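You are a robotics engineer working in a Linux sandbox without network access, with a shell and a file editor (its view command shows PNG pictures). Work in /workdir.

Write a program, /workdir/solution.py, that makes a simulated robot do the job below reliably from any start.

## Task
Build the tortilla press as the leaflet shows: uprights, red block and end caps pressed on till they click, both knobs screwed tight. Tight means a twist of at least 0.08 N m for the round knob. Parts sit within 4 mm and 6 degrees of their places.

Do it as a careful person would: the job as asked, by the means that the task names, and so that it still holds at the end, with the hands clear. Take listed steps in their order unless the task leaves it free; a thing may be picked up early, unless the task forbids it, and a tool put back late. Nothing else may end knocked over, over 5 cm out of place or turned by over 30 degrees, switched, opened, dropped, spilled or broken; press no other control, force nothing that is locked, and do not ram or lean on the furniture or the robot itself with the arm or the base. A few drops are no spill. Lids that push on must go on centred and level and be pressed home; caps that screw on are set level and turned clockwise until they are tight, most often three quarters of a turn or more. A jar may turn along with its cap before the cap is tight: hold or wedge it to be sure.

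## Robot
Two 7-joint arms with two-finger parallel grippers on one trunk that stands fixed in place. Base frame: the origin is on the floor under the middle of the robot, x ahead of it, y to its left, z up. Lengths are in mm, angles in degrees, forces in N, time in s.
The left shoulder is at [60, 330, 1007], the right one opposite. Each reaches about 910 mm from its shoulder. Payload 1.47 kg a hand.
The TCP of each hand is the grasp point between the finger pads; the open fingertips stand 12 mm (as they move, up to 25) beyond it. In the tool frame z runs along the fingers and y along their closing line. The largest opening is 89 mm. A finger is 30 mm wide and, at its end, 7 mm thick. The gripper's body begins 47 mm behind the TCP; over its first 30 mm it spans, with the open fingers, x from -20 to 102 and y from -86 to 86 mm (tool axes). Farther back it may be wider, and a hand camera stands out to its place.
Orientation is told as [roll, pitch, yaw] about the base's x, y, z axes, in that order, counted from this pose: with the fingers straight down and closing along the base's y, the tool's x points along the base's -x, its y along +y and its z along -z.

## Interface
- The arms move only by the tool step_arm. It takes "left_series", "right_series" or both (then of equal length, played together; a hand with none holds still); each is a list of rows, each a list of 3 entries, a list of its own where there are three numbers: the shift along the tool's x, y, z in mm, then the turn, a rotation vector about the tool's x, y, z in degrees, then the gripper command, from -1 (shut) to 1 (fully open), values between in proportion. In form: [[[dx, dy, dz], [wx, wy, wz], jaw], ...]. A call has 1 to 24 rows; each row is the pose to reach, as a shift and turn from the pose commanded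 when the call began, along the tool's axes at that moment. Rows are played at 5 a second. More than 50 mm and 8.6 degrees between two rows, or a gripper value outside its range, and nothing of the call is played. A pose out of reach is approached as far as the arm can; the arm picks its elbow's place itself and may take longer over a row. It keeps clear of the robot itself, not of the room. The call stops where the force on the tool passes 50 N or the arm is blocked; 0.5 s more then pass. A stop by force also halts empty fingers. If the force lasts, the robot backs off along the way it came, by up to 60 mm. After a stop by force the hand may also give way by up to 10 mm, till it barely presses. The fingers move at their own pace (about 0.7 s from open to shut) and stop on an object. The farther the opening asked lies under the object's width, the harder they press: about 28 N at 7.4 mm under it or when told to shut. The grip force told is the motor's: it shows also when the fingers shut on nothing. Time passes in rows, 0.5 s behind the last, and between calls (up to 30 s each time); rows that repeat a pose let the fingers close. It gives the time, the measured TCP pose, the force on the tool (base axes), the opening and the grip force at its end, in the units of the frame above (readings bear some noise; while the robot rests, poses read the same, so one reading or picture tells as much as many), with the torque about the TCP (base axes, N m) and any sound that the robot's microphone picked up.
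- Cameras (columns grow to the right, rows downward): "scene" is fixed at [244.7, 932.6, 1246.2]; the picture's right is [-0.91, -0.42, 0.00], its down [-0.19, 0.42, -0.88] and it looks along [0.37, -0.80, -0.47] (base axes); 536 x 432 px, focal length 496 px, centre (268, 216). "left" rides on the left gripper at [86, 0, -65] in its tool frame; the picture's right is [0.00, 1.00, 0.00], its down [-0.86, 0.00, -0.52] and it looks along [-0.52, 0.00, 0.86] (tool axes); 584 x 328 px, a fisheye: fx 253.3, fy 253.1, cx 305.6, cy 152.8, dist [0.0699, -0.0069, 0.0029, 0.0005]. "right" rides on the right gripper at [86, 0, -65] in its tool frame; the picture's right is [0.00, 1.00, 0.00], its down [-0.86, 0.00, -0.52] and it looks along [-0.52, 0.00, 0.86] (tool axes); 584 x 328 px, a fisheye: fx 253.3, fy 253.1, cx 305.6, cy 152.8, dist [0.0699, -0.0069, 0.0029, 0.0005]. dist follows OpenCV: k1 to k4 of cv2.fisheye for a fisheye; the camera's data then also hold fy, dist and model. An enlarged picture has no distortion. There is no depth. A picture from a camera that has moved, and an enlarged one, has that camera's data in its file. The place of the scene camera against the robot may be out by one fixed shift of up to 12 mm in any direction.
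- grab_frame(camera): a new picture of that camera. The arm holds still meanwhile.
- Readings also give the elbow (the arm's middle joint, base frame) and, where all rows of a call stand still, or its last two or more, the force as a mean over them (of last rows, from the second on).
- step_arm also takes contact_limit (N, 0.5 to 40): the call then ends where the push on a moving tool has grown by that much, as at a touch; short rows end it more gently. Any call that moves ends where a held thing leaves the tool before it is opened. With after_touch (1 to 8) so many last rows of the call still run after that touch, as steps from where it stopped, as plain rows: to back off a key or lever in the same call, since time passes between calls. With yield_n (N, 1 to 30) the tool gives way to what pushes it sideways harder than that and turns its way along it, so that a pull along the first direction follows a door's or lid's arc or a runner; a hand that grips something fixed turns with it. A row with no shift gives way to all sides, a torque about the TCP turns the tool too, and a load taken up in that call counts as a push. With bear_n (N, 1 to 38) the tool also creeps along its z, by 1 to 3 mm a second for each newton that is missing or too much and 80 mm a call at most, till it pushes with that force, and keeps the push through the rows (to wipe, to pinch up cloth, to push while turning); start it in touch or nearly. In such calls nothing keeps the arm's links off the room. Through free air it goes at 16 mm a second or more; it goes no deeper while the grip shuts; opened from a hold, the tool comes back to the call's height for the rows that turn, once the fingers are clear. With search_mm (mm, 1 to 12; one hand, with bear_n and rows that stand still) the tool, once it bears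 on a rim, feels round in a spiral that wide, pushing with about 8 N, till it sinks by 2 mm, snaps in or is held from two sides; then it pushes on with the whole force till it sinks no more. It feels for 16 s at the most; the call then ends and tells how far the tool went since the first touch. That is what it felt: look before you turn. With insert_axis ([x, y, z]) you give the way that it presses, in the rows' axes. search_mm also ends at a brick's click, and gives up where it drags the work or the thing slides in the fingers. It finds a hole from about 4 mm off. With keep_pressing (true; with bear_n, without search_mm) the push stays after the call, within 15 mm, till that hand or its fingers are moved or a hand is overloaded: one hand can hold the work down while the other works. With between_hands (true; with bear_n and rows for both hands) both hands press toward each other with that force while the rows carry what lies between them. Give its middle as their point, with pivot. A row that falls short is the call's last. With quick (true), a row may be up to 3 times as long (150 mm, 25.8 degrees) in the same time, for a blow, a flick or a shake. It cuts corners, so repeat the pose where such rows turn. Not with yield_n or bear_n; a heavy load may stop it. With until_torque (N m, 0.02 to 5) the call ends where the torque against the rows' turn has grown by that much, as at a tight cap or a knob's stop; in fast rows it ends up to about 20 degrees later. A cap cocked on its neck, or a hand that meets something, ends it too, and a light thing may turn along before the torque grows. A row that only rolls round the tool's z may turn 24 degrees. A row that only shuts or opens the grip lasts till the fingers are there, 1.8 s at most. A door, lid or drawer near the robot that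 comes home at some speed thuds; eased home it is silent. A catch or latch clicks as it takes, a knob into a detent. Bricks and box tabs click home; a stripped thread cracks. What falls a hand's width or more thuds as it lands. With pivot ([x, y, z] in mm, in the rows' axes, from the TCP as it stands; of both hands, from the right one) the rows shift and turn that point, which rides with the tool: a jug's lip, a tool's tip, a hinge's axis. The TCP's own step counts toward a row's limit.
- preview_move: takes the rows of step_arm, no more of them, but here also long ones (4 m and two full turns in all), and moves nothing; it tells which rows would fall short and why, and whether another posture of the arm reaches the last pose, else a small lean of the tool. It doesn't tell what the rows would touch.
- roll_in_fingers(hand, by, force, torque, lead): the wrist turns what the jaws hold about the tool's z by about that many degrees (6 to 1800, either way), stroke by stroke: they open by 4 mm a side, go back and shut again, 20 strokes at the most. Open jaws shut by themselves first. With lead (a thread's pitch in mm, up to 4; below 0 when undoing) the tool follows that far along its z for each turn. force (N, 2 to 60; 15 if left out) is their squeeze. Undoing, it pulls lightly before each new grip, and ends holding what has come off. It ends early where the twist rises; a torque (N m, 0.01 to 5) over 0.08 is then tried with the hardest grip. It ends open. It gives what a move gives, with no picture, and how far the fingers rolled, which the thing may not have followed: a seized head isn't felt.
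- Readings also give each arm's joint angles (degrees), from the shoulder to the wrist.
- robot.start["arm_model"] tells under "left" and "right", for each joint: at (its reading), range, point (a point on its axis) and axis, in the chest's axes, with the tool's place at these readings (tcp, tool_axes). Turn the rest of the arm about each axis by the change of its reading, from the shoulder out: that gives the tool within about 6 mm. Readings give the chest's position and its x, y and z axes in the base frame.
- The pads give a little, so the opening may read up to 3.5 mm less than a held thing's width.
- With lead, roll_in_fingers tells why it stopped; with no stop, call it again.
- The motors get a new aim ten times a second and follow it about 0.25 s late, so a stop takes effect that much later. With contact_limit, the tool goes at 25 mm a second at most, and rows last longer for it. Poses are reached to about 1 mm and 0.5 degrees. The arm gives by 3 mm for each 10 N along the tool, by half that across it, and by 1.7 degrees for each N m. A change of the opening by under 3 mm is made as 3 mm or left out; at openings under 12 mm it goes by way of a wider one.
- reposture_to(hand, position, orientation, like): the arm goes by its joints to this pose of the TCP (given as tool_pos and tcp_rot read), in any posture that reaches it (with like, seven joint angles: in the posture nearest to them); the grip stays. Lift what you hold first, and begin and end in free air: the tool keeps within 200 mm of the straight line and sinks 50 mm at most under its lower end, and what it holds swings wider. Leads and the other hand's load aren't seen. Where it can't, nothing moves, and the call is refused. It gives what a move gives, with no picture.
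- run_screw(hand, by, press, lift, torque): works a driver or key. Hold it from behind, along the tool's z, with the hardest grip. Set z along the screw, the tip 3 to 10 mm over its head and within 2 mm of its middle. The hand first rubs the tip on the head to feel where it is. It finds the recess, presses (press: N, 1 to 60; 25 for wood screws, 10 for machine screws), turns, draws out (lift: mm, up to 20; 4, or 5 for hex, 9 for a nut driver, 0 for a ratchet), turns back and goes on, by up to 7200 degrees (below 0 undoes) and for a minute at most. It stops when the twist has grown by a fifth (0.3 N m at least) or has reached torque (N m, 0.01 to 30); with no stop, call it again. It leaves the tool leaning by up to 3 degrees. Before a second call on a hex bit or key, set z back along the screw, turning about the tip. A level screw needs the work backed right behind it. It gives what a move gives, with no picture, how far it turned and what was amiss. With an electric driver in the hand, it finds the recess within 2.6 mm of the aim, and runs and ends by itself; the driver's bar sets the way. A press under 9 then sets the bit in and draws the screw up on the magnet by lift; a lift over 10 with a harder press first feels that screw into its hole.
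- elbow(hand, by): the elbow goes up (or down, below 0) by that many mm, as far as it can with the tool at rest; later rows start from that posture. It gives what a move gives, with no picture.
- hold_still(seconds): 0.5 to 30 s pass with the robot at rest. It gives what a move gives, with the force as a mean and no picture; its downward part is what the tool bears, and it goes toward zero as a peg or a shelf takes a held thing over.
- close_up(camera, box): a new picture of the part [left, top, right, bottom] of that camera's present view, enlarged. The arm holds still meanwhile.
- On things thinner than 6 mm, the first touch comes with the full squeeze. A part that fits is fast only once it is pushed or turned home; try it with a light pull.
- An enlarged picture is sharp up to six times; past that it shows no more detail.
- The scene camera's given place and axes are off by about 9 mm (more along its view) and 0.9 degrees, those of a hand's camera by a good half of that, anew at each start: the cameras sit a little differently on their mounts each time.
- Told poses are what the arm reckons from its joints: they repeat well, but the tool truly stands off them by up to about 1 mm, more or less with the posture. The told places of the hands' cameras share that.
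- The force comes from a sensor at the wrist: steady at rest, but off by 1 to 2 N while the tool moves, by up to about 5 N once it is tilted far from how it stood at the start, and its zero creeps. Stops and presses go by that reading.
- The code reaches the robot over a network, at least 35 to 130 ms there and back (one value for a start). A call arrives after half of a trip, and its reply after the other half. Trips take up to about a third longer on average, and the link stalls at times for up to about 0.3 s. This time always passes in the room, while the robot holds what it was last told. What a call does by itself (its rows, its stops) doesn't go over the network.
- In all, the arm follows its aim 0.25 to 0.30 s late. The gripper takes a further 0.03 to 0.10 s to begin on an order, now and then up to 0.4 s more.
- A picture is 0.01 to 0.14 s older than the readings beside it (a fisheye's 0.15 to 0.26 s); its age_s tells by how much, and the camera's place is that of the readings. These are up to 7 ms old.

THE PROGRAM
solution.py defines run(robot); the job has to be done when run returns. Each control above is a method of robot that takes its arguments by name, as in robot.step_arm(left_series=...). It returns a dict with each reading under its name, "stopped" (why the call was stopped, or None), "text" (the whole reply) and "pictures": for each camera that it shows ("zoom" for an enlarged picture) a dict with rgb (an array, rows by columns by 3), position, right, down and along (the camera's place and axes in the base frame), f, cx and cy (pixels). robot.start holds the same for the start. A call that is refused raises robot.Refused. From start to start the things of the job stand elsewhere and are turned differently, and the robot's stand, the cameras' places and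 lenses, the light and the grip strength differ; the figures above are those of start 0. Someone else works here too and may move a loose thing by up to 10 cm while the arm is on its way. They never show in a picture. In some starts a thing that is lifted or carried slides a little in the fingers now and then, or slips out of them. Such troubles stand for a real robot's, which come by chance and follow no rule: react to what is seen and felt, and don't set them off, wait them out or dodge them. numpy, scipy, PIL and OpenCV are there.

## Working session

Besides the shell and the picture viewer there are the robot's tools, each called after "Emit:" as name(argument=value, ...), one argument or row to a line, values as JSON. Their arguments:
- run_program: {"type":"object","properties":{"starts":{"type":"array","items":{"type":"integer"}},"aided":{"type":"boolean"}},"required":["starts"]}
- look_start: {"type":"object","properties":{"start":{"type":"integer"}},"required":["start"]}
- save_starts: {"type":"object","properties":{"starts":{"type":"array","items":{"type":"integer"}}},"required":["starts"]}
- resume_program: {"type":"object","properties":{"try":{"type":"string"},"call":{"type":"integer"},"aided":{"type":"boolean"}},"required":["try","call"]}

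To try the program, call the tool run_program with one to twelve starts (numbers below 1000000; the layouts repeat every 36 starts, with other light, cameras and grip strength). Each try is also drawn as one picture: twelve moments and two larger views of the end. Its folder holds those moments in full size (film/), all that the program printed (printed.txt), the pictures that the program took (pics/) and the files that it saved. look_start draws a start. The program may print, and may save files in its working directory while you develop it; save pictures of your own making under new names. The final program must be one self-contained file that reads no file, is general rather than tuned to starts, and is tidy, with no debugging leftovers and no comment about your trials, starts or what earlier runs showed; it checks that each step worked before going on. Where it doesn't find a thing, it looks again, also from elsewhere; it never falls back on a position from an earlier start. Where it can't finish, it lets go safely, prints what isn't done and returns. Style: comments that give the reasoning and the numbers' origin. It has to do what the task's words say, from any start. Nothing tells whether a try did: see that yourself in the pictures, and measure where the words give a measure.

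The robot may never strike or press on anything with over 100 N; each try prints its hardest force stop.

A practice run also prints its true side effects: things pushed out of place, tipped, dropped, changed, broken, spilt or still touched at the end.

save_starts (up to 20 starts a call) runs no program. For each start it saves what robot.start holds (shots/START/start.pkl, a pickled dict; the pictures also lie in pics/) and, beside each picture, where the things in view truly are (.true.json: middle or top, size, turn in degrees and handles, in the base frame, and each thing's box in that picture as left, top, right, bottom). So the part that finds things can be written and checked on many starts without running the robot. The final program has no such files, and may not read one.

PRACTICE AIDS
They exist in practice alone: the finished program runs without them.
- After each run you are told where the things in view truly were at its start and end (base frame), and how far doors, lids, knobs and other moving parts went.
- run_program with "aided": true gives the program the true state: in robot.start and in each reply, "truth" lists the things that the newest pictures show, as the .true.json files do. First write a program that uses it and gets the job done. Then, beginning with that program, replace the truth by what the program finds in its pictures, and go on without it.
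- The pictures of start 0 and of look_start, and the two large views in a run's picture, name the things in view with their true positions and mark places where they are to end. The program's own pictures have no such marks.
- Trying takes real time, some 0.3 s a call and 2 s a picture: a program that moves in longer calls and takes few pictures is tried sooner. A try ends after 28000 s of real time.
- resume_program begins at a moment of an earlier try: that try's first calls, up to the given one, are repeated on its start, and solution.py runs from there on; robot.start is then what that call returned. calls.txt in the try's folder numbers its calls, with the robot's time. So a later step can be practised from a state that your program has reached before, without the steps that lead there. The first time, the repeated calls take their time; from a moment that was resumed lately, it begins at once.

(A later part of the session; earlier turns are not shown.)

Emit:
run_program(
  starts=[30,31,32,33,34,35,62,409],
)

```text
start 30: the program ran to its end; ended at 2524 s after 1451 calls; force stops 0; side effects: none; picture: runs/040_start30/film.png
truly, at the start (base frame, mm): press base middle [643.0, -89.0, 757.0], turned -31.0 degrees; press plate middle [736.0, 296.0, 769.0], turned -69.0 degrees; press lever middle [696.0, -568.0, 768.0], turned -128.0 degrees; long pin middle [645.0, -356.0, 760.0], turned -86.0 degrees; short pin middle [642.0, -410.0, 760.0], turned -86.0 degrees; short cheek middle [549.0, 235.0, 759.0], turned -174.0 degrees; short cheek middle [475.0, 267.0, 759.0], turned -173.0 degrees; tall post middle [839.0, -350.0, 755.0], turned -88.0 degrees; tall post middle [728.0, -317.0, 759.0], turned -177.0 degrees; pressure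 block middle [583.0, 341.0, 766.0], turned -34.0 degrees; red end cap middle [520.0, -365.0, 760.0], turned -86.0 degrees; red end cap middle [524.0, -419.0, 760.0], turned -86.0 degrees; round knob middle [579.0, 168.0, 766.0], turned -8.0 degrees; round knob middle [484.0, 396.0, 756.0], turned -102.0 degrees; press plate board middle [639.0, 229.0, 750.0], turned -90.0 degrees; cork rest middle [730.0, 142.0, 758.0], turned -90.0 degrees
truly, at the end (base frame, mm): press base middle [571.0, -76.0, 757.0], turned -89.0 degrees; press plate middle [571.0, -55.0, 793.0], turned -89.0 degrees; press lever middle [571.0, -70.0, 851.0], turned -88.0 degrees; long pin middle [566.0, 28.0, 800.0], turned -89.0 degrees; short pin middle [572.0, -182.0, 845.0], turned -89.0 degrees; short cheek middle [601.0, 29.0, 786.0], turned 91.0 degrees; short cheek middle [537.0, 28.0, 786.0], turned 91.0 degrees; tall post middle [599.0, -181.0, 808.0], turned 91.0 degrees; tall post middle [549.0, -182.0, 808.0], turned 91.0 degrees; pressure block middle [571.0, -63.0, 816.0], turned -89.0 degrees; red end cap middle [618.0, -181.0, 845.0], turned -89.0 degrees; red end cap middle [619.0, 29.0, 800.0], turned -89.0 degrees; round knob middle [518.0, -123.0, 806.0], turned -30.0 degrees; round knob middle [568.0, 39.0, 874.0], turned -125.0 degrees; press lever board middle [642.0, -444.0, 750.0], turned -86.0 degrees
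The press is built.

start 31: the program ran to its end; ended at 2447 s after 1343 calls; force stops 0; side effects: none; picture: runs/040_start31/film.png
truly, at the start (base frame, mm): press base middle [573.0, -140.0, 757.0], turned -95.0 degrees; press plate middle [566.0, 302.0, 769.0], turned 109.0 degrees; press lever middle [466.0, -597.0, 768.0], turned -7.0 degrees; long pin middle [549.0, -397.0, 760.0], turned -90.0 degrees; short pin middle [542.0, -451.0, 760.0], turned -90.0 degrees; short cheek middle [369.0, 178.0, 757.0], turned 9.0 degrees; short cheek middle [371.0, 282.0, 758.0], turned 146.0 degrees; tall post middle [704.0, -366.0, 806.0], turned 99.0 degrees; tall post middle [729.0, -430.0, 749.0], turned -6.0 degrees; pressure block middle [713.0, 123.0, 756.0], turned -59.0 degrees; red end cap middle [424.0, -397.0, 760.0], turned -90.0 degrees; red end cap middle [424.0, -451.0, 760.0], turned -90.0 degrees; round knob middle [400.0, 121.0, 766.0], turned 92.0 degrees; round knob middle [517.0, 107.0, 766.0], turned -163.0 degrees; press plate board middle [540.0, 185.0, 750.0], turned -90.0 degrees; cork rest middle [630.0, 98.0, 758.0], turned -90.0 degrees
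truly, at the end (base frame, mm): press base middle [560.0, -123.0, 757.0], turned -91.0 degrees; press plate middle [560.0, -102.0, 793.0], turned -91.0 degrees; press lever middle [560.0, -117.0, 851.0], turned -91.0 degrees; long pin middle [559.0, -19.0, 800.0], turned -91.0 degrees; short pin middle [556.0, -229.0, 845.0], turned -91.0 degrees; short cheek middle [529.0, -18.0, 786.0], turned 89.0 degrees; short cheek middle [593.0, -19.0, 786.0], turned 89.0 degrees; tall post middle [583.0, -229.0, 808.0], turned -91.0 degrees; tall post middle [533.0, -228.0, 808.0], turned 89.0 degrees; pressure block middle [560.0, -110.0, 816.0], turned -91.0 degrees; red end cap middle [612.0, -20.0, 800.0], turned -91.0 degrees; red end cap middle [602.0, -230.0, 845.0], turned -91.0 degrees; round knob middle [562.0, -8.0, 874.0], turned 96.0 degrees; round knob middle [506.0, -169.0, 806.0], turned 52.0 degrees; press lever board middle [540.0, -485.0, 750.0], turned -90.0 degrees; press plate board middle [540.0, 185.0, 750.0], turned -90.0 degrees
the first post: the post did not click
The press is built.

start 32: the program ran to its end; ended at 2247 s after 1263 calls; force stops 0; side effects: none; picture: runs/040_start32/film.png
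truly, at the start (base frame, mm): press base middle [504.0, 30.0, 757.0], turned 48.0 degrees; press plate middle [588.0, 419.0, 769.0], turned -177.0 degrees; press lever middle [526.0, -418.0, 766.0], turned -11.0 degrees; long pin middle [549.0, -197.0, 760.0], turned -90.0 degrees; short pin middle [542.0, -251.0, 760.0], turned -90.0 degrees; short cheek middle [363.0, 445.0, 756.0], turned 26.0 degrees; short cheek middle [450.0, 383.0, 759.0], turned 2.0 degrees; tall post middle [741.0, -224.0, 749.0], turned 161.0 degrees; tall post middle [701.0, -129.0, 755.0], turned 13.0 degrees; pressure block middle [630.0, 298.0, 769.0], turned 0.0 degrees; red end cap middle [424.0, -197.0, 760.0], turned -90.0 degrees; red end cap middle [424.0, -251.0, 760.0], turned -90.0 degrees; round knob middle [395.0, 290.0, 766.0], turned 30.0 degrees; round knob middle [520.0, 297.0, 766.0], turned 90.0 degrees; press plate board middle [540.0, 385.0, 750.0], turned -90.0 degrees; cork rest middle [630.0, 298.0, 758.0], turned -90.0 degrees
truly, at the end (base frame, mm): press base middle [546.0, 31.0, 757.0], turned -87.0 degrees; press plate middle [545.0, 53.0, 793.0], turned -87.0 degrees; press lever middle [546.0, 37.0, 851.0], turned -87.0 degrees; long pin middle [538.0, 135.0, 800.0], turned -87.0 degrees; short pin middle [549.0, -75.0, 845.0], turned -87.0 degrees; short cheek middle [509.0, 135.0, 786.0], turned 93.0 degrees; short cheek middle [573.0, 138.0, 786.0], turned 92.0 degrees; tall post middle [526.0, -75.0, 808.0], turned 93.0 degrees; tall post middle [576.0, -72.0, 808.0], turned 93.0 degrees; pressure block middle [546.0, 45.0, 816.0], turned 92.0 degrees; red end cap middle [594.0, -72.0, 845.0], turned -87.0 degrees; red end cap middle [591.0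, 138.0, 800.0], turned -87.0 degrees; round knob middle [540.0, 146.0, 874.0], turned 26.0 degrees; round knob middle [496.0, -17.0, 806.0], turned -26.0 degrees; press plate board middle [540.0, 385.0, 750.0], turned -90.0 degrees; press lever board middle [540.0, -285.0, 750.0], turned -90.0 degrees
The press is built.

start 33: the program ran to its end; ended at 2575 s after 1465 calls; force stops 0; side effects: none; picture: runs/040_start33/film.png
truly, at the start (base frame, mm): press base middle [501.0, -62.0, 757.0], turned -19.0 degrees; press plate middle [594.0, 317.0, 769.0], turned 82.0 degrees; press lever middle [600.0, -586.0, 766.0], turned 44.0 degrees; long pin middle [504.0, -358.0, 760.0], turned -87.0 degrees; short pin middle [500.0, -412.0, 760.0], turned -87.0 degrees; short cheek middle [378.0, 352.0, 759.0], turned 80.0 degrees; short cheek middle [328.0, 171.0, 759.0], turned -87.0 degrees; tall post middle [690.0, -397.0, 755.0], turned 157.0 degrees; tall post middle [719.0, -308.0, 749.0], turned -93.0 degrees; pressure block middle [580.0, 148.0, 769.0], turned 0.0 degrees; red end cap middle [379.0, -364.0, 760.0], turned -87.0 degrees; red end cap middle [382.0, -418.0, 760.0], turned -87.0 degrees; round knob middle [376.0, 189.0, 766.0], turned -143.0 degrees; round knob middle [470.0, 147.0, 766.0], turned 90.0 degrees; press plate board middle [490.0, 235.0, 750.0], turned -90.0 degrees; cork rest middle [580.0, 148.0, 758.0], turned -90.0 degrees
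truly, at the end (base frame, mm): press base middle [537.0, -82.0, 757.0], turned -86.0 degrees; press plate middle [536.0, -61.0, 793.0], turned -86.0 degrees; press lever middle [537.0, -77.0, 851.0], turned -85.0 degrees; long pin middle [526.0, 21.0, 800.0], turned -86.0 degrees; short pin middle [543.0, -188.0, 845.0], turned -86.0 degrees; short cheek middle [561.0, 25.0, 786.0], turned 94.0 degrees; short cheek middle [497.0, 20.0, 786.0], turned 94.0 degrees; tall post middle [570.0, -185.0, 808.0], turned 94.0 degrees; tall post middle [520.0, -189.0, 808.0], turned -86.0 degrees; pressure block middle [537.0, -68.0, 816.0], turned 94.0 degrees; red end cap middle [579.0, 25.0, 800.0], turned -86.0 degrees; red end cap middle [589.0, -185.0, 845.0], turned -86.0 degrees; round knob middle [528.0, 32.0, 874.0], turned -152.0 degrees; round knob middle [488.0, -132.0, 806.0], turned -18.0 degrees; press lever board middle [499.0, -446.0, 750.0], turned -87.0 degrees; press plate board middle [490.0, 235.0, 750.0], turned -90.0 degrees
the lever: the right arm cannot get to its place
The press is built.

start 34: the program ran to its end; ended at 3228 s after 1770 calls; force stops 0; side effects: none; picture: runs/040_start34/film.png
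truly, at the start (base frame, mm): press base middle [700.0, -62.0, 757.0], turned 117.0 degrees; press plate middle [793.0, 290.0, 769.0], turned -100.0 degrees; press lever middle [716.0, -582.0, 766.0], turned 46.0 degrees; long pin middle [699.0, -347.0, 760.0], turned -90.0 degrees; short pin middle [692.0, -401.0, 760.0], turned -90.0 degrees; short cheek middle [589.0, 175.0, 759.0], turned -94.0 degrees; short cheek middle [514.0, 237.0, 755.0], turned 0.0 degrees; tall post middle [848.0, -271.0, 755.0], turned 5.0 degrees; tall post middle [776.0, -348.0, 759.0], turned 166.0 degrees; pressure block middle [780.0, 148.0, 769.0], turned 0.0 degrees; red end cap middle [574.0, -347.0, 760.0], turned -90.0 degrees; red end cap middle [574.0, -401.0, 760.0], turned -90.0 degrees; round knob middle [637.0, 210.0, 766.0], turned -145.0 degrees; round knob middle [556.0, 370.0, 756.0], turned -36.0 degrees; press plate board middle [690.0, 235.0, 750.0], turned -90.0 degrees
truly, at the end (base frame, mm): press base middle [617.0, -72.0, 757.0], turned -94.0 degrees; press plate middle [619.0, -51.0, 793.0], turned -93.0 degrees; press lever middle [618.0, -66.0, 851.0], turned -94.0 degrees; long pin middle [621.0, 32.0, 800.0], turned -94.0 degrees; short pin middle [608.0, -178.0, 845.0], turned -94.0 degrees; short cheek middle [655.0, 31.0, 786.0], turned 86.0 degrees; short cheek middle [591.0, 35.0, 786.0], turned 86.0 degrees; tall post middle [585.0, -175.0, 808.0], turned 86.0 degrees; tall post middle [635.0, -179.0, 808.0], turned 86.0 degrees; pressure block middle [619.0, -58.0, 816.0], turned -94.0 degrees; red end cap middle [674.0, 28.0, 800.0], turned -94.0 degrees; red end cap middle [653.0, -181.0, 845.0], turned -94.0 degrees; round knob middle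 [625.0, 43.0, 874.0], turned -100.0 degrees; round knob middle [562.0, -115.0, 806.0], turned 20.0 degrees; press lever board middle [690.0, -435.0, 750.0], turned -90.0 degrees
truly, parts that move: brown carton back bottom flap turns from 90 (shut) to 0 (open) degrees: 0 at the start, 0 to 0 on the way, 0 at the end; brown carton right bottom flap turns from 90 (shut) to 0 (open) degrees: -0 at the start, -0 to -0 on the way, -0 at the end
the plate: the plate does not go between the uprights
the plate: the plate does not go between the uprights
the plate: the plate does not go between the uprights
The press is built.

start 35: the program ran to its end; ended at 2463 s after 1311 calls; force stops 0; side effects: none; picture: runs/040_start35/film.png
truly, at the start (base frame, mm): press base middle [561.0, -103.0, 757.0], turned 134.0 degrees; press plate middle [634.0, 351.0, 769.0], turned -78.0 degrees; press lever middle [604.0, -573.0, 758.0], turned 1.0 degrees; long pin middle [599.0, -347.0, 760.0], turned -90.0 degrees; short pin middle [592.0, -401.0, 760.0], turned -90.0 degrees; short cheek middle [504.0, 315.0, 759.0], turned 169.0 degrees; short cheek middle [527.0, 207.0, 759.0], turned -62.0 degrees; tall post middle [838.0, -431.0, 749.0], turned -104.0 degrees; tall post middle [783.0, -468.0, 756.0], turned -124.0 degrees; pressure block middle [429.0, 195.0, 766.0], turned -83.0 degrees; red end cap middle [474.0, -347.0, 760.0], turned -90.0 degrees; red end cap middle [474.0, -401.0, 760.0], turned -90.0 degrees; round knob middle [431.0, 368.0, 756.0], turned -106.0 degrees; round knob middle [614.0, 203.0, 766.0], turned 58.0 degrees; press plate board middle [590.0, 235.0, 750.0], turned -90.0 degrees; cork rest middle [680.0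, 148.0, 758.0], turned -90.0 degrees
truly, at the end (base frame, mm): press base middle [544.0, -69.0, 757.0], turned -98.0 degrees; press plate middle [547.0, -46.0, 793.0], turned -98.0 degrees; press lever middle [545.0, -63.0, 851.0], turned -97.0 degrees; long pin middle [555.0, 35.0, 800.0], turned -98.0 degrees; short pin middle [527.0, -173.0, 845.0], turned -98.0 degrees; short cheek middle [526.0, 39.0, 786.0], turned 83.0 degrees; short cheek middle [590.0, 31.0, 786.0], turned 82.0 degrees; tall post middle [505.0, -170.0, 808.0], turned 82.0 degrees; tall post middle [555.0, -177.0, 808.0], turned 82.0 degrees; pressure block middle [546.0, -54.0, 816.0], turned -99.0 degrees; red end cap middle [608.0, 28.0, 800.0], turned -98.0 degrees; red end cap middle [573.0, -179.0, 845.0], turned -98.0 degrees; round knob middle [559.0, 46.0, 874.0], turned -114.0 degrees; round knob middle [485.0, -106.0, 806.0], turned 151.0 degrees; press lever board middle [590.0, -435.0, 750.0], turned -90.0 degrees; press plate board middle [590.0, 235.0, 750.0], turned -90.0 degrees
The press is built.

start 62: the program ran to its end; ended at 4361 s after 3040 calls; force stops 0; side effects: press plate knob on the floor; picture: runs/040_start62/film.png
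truly, at the start (base frame, mm): press base middle [596.0, 14.0, 757.0], turned -117.0 degrees; press plate middle [763.0, 427.0, 769.0], turned -141.0 degrees; press lever middle [709.0, -463.0, 768.0], turned 46.0 degrees; long pin middle [630.0, -253.0, 760.0], turned -90.0 degrees; short pin middle [624.0, -307.0, 760.0], turned -90.0 degrees; short cheek middle [566.0, 479.0, 749.0], turned -97.0 degrees; short cheek middle [482.0, 330.0, 759.0], turned 178.0 degrees; tall post middle [796.0, -297.0, 756.0], turned 173.0 degrees; tall post middle [750.0, -189.0, 755.0], turned 58.0 degrees; pressure block middle [730.0, 248.0, 769.0], turned 0.0 degrees; red end cap middle [505.0, -253.0, 760.0], turned -90.0 degrees; red end cap middle [506.0, -307.0, 760.0], turned -90.0 degrees; round knob middle [569.0, 246.0, 766.0], turned 23.0 degrees; round knob middle [467.0, 387.0, 757.0], turned -94.0 degrees; press plate board middle [640.0, 335.0, 750.0], turned -90.0 degrees; cork rest middle [730.0, 248.0, 758.0], turned -90.0 degrees
truly, at the end (base frame, mm): press base middle [557.0, -18.0, 757.0], turned -91.0 degrees; press plate middle [556.0, 4.0, 793.0], turned -92.0 degrees; press lever middle [557.0, -11.0, 851.0], turned -90.0 degrees; long pin middle [555.0, 87.0, 800.0], turned -92.0 degrees; short pin middle [553.0, -123.0, 845.0], turned -90.0 degrees; short cheek middle [590.0, 87.0, 786.0], turned 89.0 degrees; short cheek middle [526.0, 88.0, 786.0], turned 89.0 degrees; tall post middle [530.0, -122.0, 808.0], turned 89.0 degrees; tall post middle [580.0, -123.0, 808.0], turned 89.0 degrees; pressure block middle [556.0, -3.0, 816.0], turned -92.0 degrees; red end cap middle [608.0, 86.0, 800.0], turned 88.0 degrees; red end cap middle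 [599.0, -124.0, 845.0], turned -90.0 degrees; round knob middle [375.0, -36.0, 16.0], turned 2.0 degrees; round knob middle [517.0, -61.0, 807.0], turned 104.0 degrees; press lever board middle [622.0, -341.0, 750.0], turned -90.0 degrees; press plate board middle [640.0, 335.0, 750.0], turned -90.0 degrees
the plate's knob: the knob is not on its stud
the plate's knob: the left hand finds no way to its place
the plate's knob: the knob is not on its stud
the plate's knob: a knob is nowhere to be seen
the plate's knob: the left camera cannot get a view
the plate's knob: a knob is nowhere to be seen
the plate's knob: a knob is nowhere to be seen
the plate's knob: the left camera cannot get a view
the plate's knob: a knob is nowhere to be seen
Not done: the plate's knob, the lever's knob, setting plate and lever straight

start 409: the program ran to its end; ended at 2593 s after 1464 calls; force stops 0; side effects: none; picture: runs/040_start409/film.png
truly, at the start (base frame, mm): press base middle [523.0, -119.0, 757.0], turned -120.0 degrees; press plate middle [582.0, 265.0, 769.0], turned 0.0 degrees; press lever middle [530.0, -551.0, 768.0], turned -45.0 degrees; long pin middle [547.0, -349.0, 760.0], turned -91.0 degrees; short pin middle [540.0, -403.0, 760.0], turned -91.0 degrees; short cheek middle [455.0, 266.0, 759.0], turned -12.0 degrees; short cheek middle [497.0, 151.0, 759.0], turned -4.0 degrees; tall post middle [702.0, -361.0, 806.0], turned 100.0 degrees; tall post middle [762.0, -442.0, 749.0], turned -117.0 degrees; pressure block middle [630.0, 148.0, 769.0], turned 0.0 degrees; red end cap middle [422.0, -348.0, 760.0], turned -91.0 degrees; red end cap middle [422.0, -402.0, 760.0], turned -91.0 degrees; round knob middle [428.0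, 408.0, 756.0], turned 142.0 degrees; round knob middle [570.0, 372.0, 756.0], turned -104.0 degrees; press plate board middle [540.0, 235.0, 750.0], turned -90.0 degrees; cork rest middle [630.0, 148.0, 758.0], turned -90.0 degrees
truly, at the end (base frame, mm): press base middle [545.0, -77.0, 757.0], turned -96.0 degrees; press plate middle [547.0, -55.0, 793.0], turned -97.0 degrees; press lever middle [546.0, -71.0, 851.0], turned -96.0 degrees; long pin middle [553.0, 27.0, 800.0], turned -96.0 degrees; short pin middle [531.0, -182.0, 845.0], turned -96.0 degrees; short cheek middle [524.0, 31.0, 786.0], turned 84.0 degrees; short cheek middle [588.0, 24.0, 786.0], turned 84.0 degrees; tall post middle [559.0, -184.0, 808.0], turned 84.0 degrees; tall post middle [509.0, -179.0, 808.0], turned 84.0 degrees; pressure block middle [546.0, -62.0, 816.0], turned 83.0 degrees; red end cap middle [606.0, 21.0, 800.0], turned -96.0 degrees; red end cap middle [577.0, -187.0, 845.0], turned -96.0 degrees; round knob middle [557.0, 38.0, 874.0], turned 7.0 degrees; round knob middle [487.0, -116.0, 806.0], turned -37.0 degrees; press lever board middle [537.0, -437.0, 750.0], turned -91.0 degrees; press plate board middle [540.0, 235.0, 750.0], turned -90.0 degrees
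The press is built.
```

```bash
cd /workdir; cat > dev/pics.py <<'EOF'
"""pics.py RUN START FROM TO: aim points of the close-ups between two times"""
import glob, json, sys, numpy as np
d=f'/workdir/runs/{sys.argv[1]}_start{sys.argv[2]}'
rows=[l.split() for l in open(d+'/calls.txt')]
cu=[r for r in rows if r[3]=='close_up']
files=sorted(glob.glob(d+'/pics/*zoom*.png'), key=lambda f:int(f.split('/')[-1].split('_')[0]))
for r,f in zip(cu,files):
    if float(sys.argv[3])<float(r[1])<float(sys.argv[4]):
        j=json.load(open(f[:-4]+'.json'))
        p=np.array(j['position']); a=np.array(j['along'])+np.array(j['right'])*(292-j['cx'])/j['f']+np.array(j['down'])*(292-j['cy'])/j['f']; q=p+a*(785-p[2])/a[2]
        print(f"#{r[0]} {float(r[1]):.0f}s p{f.split('/')[-1][:-9]} {q[0]:.0f},{q[1]:.0f} f{j['f']:.0f}",end=' | ')
print()
EOF
python3 dev/pics.py 040 62 1450 2300; grep -c roll_in runs/040_start62/calls.txt; ls runs/040_start62/film; python3 dev/ends.py <<'EOF'
30 571 -76 757 -89 571 -55 793 -89 571 -70 851 -88 566 28 800 -89 572 -182 845 -89 601 29 786 91 537 28 786 91 599 -181 808 91 549 -182 808 91 571 -63 816 -89 618 -181 845 -89 619 29 800 -89 518 -123 806 -30 568 39 874 -125
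31 560 -123 757 -91 560 -102 793 -91 560 -117 851 -91 559 -19 800 -91 556 -229 845 -91 529 -18 786 89 593 -19 786 89 583 -229 808 -91 533 -228 808 89 560 -110 816 -91 612 -20 800 -91 602 -230 845 -91 562 -8 874 96 506 -169 806 52
32 546 31 757 -87 545 53 793 -87 546 37 851 -87 538 135 800 -87 549 -75 845 -87 509 135 786 93 573 138 786 92 526 -75 808 93 576 -72 808 93 546 45 816 92 594 -72 845 -87 591 138 800 -87 540 146 874 26 496 -17 806 -26
33 537 -82 757 -86 536 -61 793 -86 537 -77 851 -85 526 21 800 -86 543 -188 845 -86 561 25 786 94 497 20 786 94 570 -185 808 94 520 -189 808 -86 537 -68 816 94 579 25 800 -86 589 -185 845 -86 528 32 874 -152 488 -132 806 -18
34 617 -72 757 -94 619 -51 793 -93 618 -66 851 -94 621 32 800 -94 608 -178 845 -94 655 31 786 86 591 35 786 86 585 -175 808 86 635 -179 808 86 619 -58 816 -94 674 28 800 -94 653 -181 845 -94 625 43 874 -100 562 -115 806 20
35 544 -69 757 -98 547 -46 793 -98 545 -63 851 -97 555 35 800 -98 527 -173 845 -98 526 39 786 83 590 31 786 82 505 -170 808 82 555 -177 808 82 546 -54 816 -99 608 28 800 -98 573 -179 845 -98 559 46 874 -114 485 -106 806 151
409 545 -77 757 -96 547 -55 793 -97 546 -71 851 -96 553 27 800 -96 531 -182 845 -96 524 31 786 84 588 24 786 84 559 -184 808 84 509 -179 808 84 546 -62 816 83 606 21 800 -96 577 -187 845 -96 557 38 874 7 487 -116 806 -37
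EOF
```

```text
#918 1456s p978 734,45 f846 | #919 1456s p979 553,16 f554 | #923 1459s p983 632,17 f1284 | #924 1459s p984 552,9 f678 | #957 1503s p1017 711,-459 f339 | #961 1506s p1021 700,-471 f324 | #978 1537s p1039 691,-257 f797 | #979 1537s p1040 552,-311 f416 | #983 1540s p1044 649,-215 f1030 | #984 1540s p1045 552,-302 f457 | #1000 1564s p1061 591,-54 f561 | #1005 1571s p1066 518,-45 f566 | #1009 1579s p1070 593,-309 f505 | #1013 1582s p1074 634,-309 f499 | #1023 1600s p1085 388,-352 f714 | #1024 1600s p1086 483,-123 f333 | #1028 1603s p1090 447,-249 f992 | #1029 1603s p1091 487,-125 f324 | #1033 1606s p1095 447,-249 f992 | #1034 1606s p1096 494,-126 f330 | #1038 1608s p1100 447,-249 f992 | #1039 1608s p1101 487,-125 f320 | #1058 1645s p1120 507,-307 f1458 | #1062 1648s p1124 524,-307 f1245 | #1072 1665s p1134 664,-223 f931 | #1073 1665s p1135 513,-124 f607 | #1077 1668s p1139 639,-180 f1442 | #1078 1668s p1140 525,-124 f810 | #1116 1717s p1179 547,-19 f491 | #1127 1754s p1190 547,-295 f1459 | #1131 1757s p1194 548,-289 f1275 | #1146 1782s p1210 538,-286 f919 | #1154 1793s p1218 538,-264 f932 | #1162 1806s p1226 545,-274 f1444 | #1166 1810s p1230 551,-286 f1271 | #1180 1833s p1244 682,-26 f928 | #1181 1833s p1245 587,87 f607 | #1185 1836s p1249 633,56 f1456 | #1186 1836s p1250 600,87 f812 | #1190 1839s p1254 633,56 f1456 | #1191 1839s p1255 602,87 f819 | #1236 1900s p1301 549,-19 f491 | #1240 1902s p1305 573,-1 f517 | #1245 1910s p1310 542,-9 f498 | #1250 1922s p1315 563,245 f1116 | #1254 1926s p1319 558,237 f983 | #1264 1946s p1329 543,90 f959 | #1265 1946s p1330 480,-52 f605 | #1269 1949s p1334 516,-11 f1454 | #1270 1949s p1335 491,-58 f820 | #1283 1973s p1349 491,-63 f1144 | #1286 1975s p1352 488,-64 f1009 | #1292 1984s p1358 547,-18 f493 | #1296 1986s p1362 573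,-1 f517 | #1301 1994s p1367 542,-8 f500 | #1306 2002s p1372 506,-58 f689 | #1310 2006s p1376 508,-63 f677 | #1318 2023s p1384 469,384 f1099 | #1322 2027s p1388 483,385 f962 | #1340 2054s p1406 590,263 f801 | #1345 2061s p1411 592,287 f806 | #1356 2075s p1423 601,278 f851 | #1360 2080s p1427 566,207 f1034 | #1371 2099s p1438 535,88 f961 | #1372 2099s p1439 489,-59 f643 | #1395 2135s p1462 552,-16 f508 | #1399 2137s p1466 578,-13 f538 | #1404 2145s p1471 540,-8 f517 | #1412 2161s p1479 480,14 f1234 | #1413 2161s p1480 496,-64 f646 | #1417 2164s p1484 492,-31 f1458 | #1418 2164s p1485 497,-64 f939 | #1422 2166s p1489 492,-31 f1458 | #1423 2166s p1490 498,-64 f938 | #1431 2175s p1498 492,-32 f1458 | #1432 2175s p1499 497,-64 f865 | #1444 2190s p1512 486,-65 f1144 | #1447 2192s p1515 483,-65 f1016 | #1453 2200s p1521 548,-19 f493 | #1457 2202s p1525 574,-1 f519 | #1462 2210s p1530 542,-9 f500 | #1467 2218s p1535 507,-55 f684 | #1471 2223s p1539 510,-62 f685 | #1477 2234s p1545 495,-43 f747 | #1481 2241s p1549 455,8 f388 | #1485 2244s p1553 555,-132 f386 | #1489 2249s p1557 486,-94 f388 | #1493 2252s p1561 706,-95 f386 | #1497 2256s p1565 486,125 f386 | #1503 2265s p1571 709,124 f378 | #1507 2272s p1575 489,343 f374 | #1511 2275s p1579 709,343 f374 | #1515 2279s p1583 490,573 f376 | #1519 2283s p1587 709,574 f375 | #1523 2291s p1591 486,-314 f384 | #1527 2294s p1595 705,-315 f386 | 
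0
00_0s.png
01_84s.png
02_227s.png
03_449s.png
04_854s.png
05_1167s.png
06_1442s.png
07_1967s.png
08_2693s.png
09_3315s.png
10_3873s.png
11_4361s.png
30 worst: knob 2.7 [2.5, -1.0, -0.2]; cap 2.3 [0.8, 2.2, -0.2]; block 2.1 [2.0, 0.2, 0.5] | worst angle 1.0
31 worst: knob 2.5 [2.5, -0.0, -0.2]; knob 2.5 [1.9, -0.2, 1.5]; block 2.1 [2.0, -0.2, 0.5] | worst angle 0.0
32 worst: knob 2.4 [2.3, -0.4, -0.2]; knob 1.7 [0.5, 0.7, 1.5]; lever 1.6 [1.5, 0.3, 0.3] | worst angle 0.8
33 worst: knob 3.3 [3.1, -1.0, -0.2]; lever 2.6 [2.5, 0.3, 0.3]; lpin 2.4 [1.5, -1.8, -0.5] | worst angle 1.0
34 worst: knob 2.6 [1.7, 1.1, 1.5]; knob 2.2 [2.2, -0.0, -0.2]; lpin 1.7 [1.0, -1.3, -0.5] | worst angle 1.0
35 worst: knob 1.7 [1.5, -0.7, -0.2]; knob 1.6 [-0.3, -0.4, 1.5]; lever 1.5 [1.4, 0.2, 0.3] | worst angle 1.2
409 worst: knob 1.9 [1.9, -0.1, -0.2]; knob 1.6 [-0.2, -0.6, 1.5]; lever 1.5 [1.4, 0.4, 0.3] | worst angle 1.0
```

```bash
cd /workdir && cat > dev/sheet.py <<'EOF'
"""sheet.py RUN START size n1 n2 ...: contact sheet of close-ups -> /tmp/sheet.png"""
import sys
from PIL import Image, ImageDraw
S=int(sys.argv[3]); ns=sys.argv[4:]; C=min(len(ns),1800//S); W=Image.new('RGB',(C*S,-(-len(ns)//C)*S))
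for k,n in enumerate(ns):
    im=Image.open(f'/workdir/runs/{sys.argv[1]}_start{sys.argv[2]}/pics/{int(n):03d}_zoom.png').resize((S,S),Image.LANCZOS); ImageDraw.Draw(im).text((4,4),n,fill=(0,255,255))
    W.paste(im,(S*(k%C),S*(k//C)))
W.save('/tmp/sheet.png')
EOF
python3 dev/sheet.py 040 62 360 1305 1310 1329 1330 1334 1335 1349 1352 1372 1376 1484 1485 1498 1499 1512; sed -n 1264,1288p runs/040_start62/calls.txt | tr '\n' ';'
```

```text
1264 1945.7 s close_up;1265 1945.8 s close_up;1266 1946.2 s preview_move;1267 1947.8 s step_arm;1268 1948.8 s hold_still;1269 1948.9 s close_up;1270 1949.0 s close_up;1271 1949.4 s preview_move;1272 1952.8 s step_arm;1273 1953.9 s step_arm;1274 1955.1 s step_arm;1275 1956.4 s step_arm;1276 1957.4 s step_arm;1277 1967.1 s step_arm;1278 1968.1 s step_arm;1279 1969.3 s step_arm;1280 1969.5 s preview_move;1281 1971.9 s step_arm;1282 1972.9 s hold_still;1283 1973.0 s close_up;1284 1973.8 s step_arm;1285 1974.8 s hold_still;1286 1974.9 s close_up;1287 1975.1 s preview_move;1288 1976.1 s step_arm;
```

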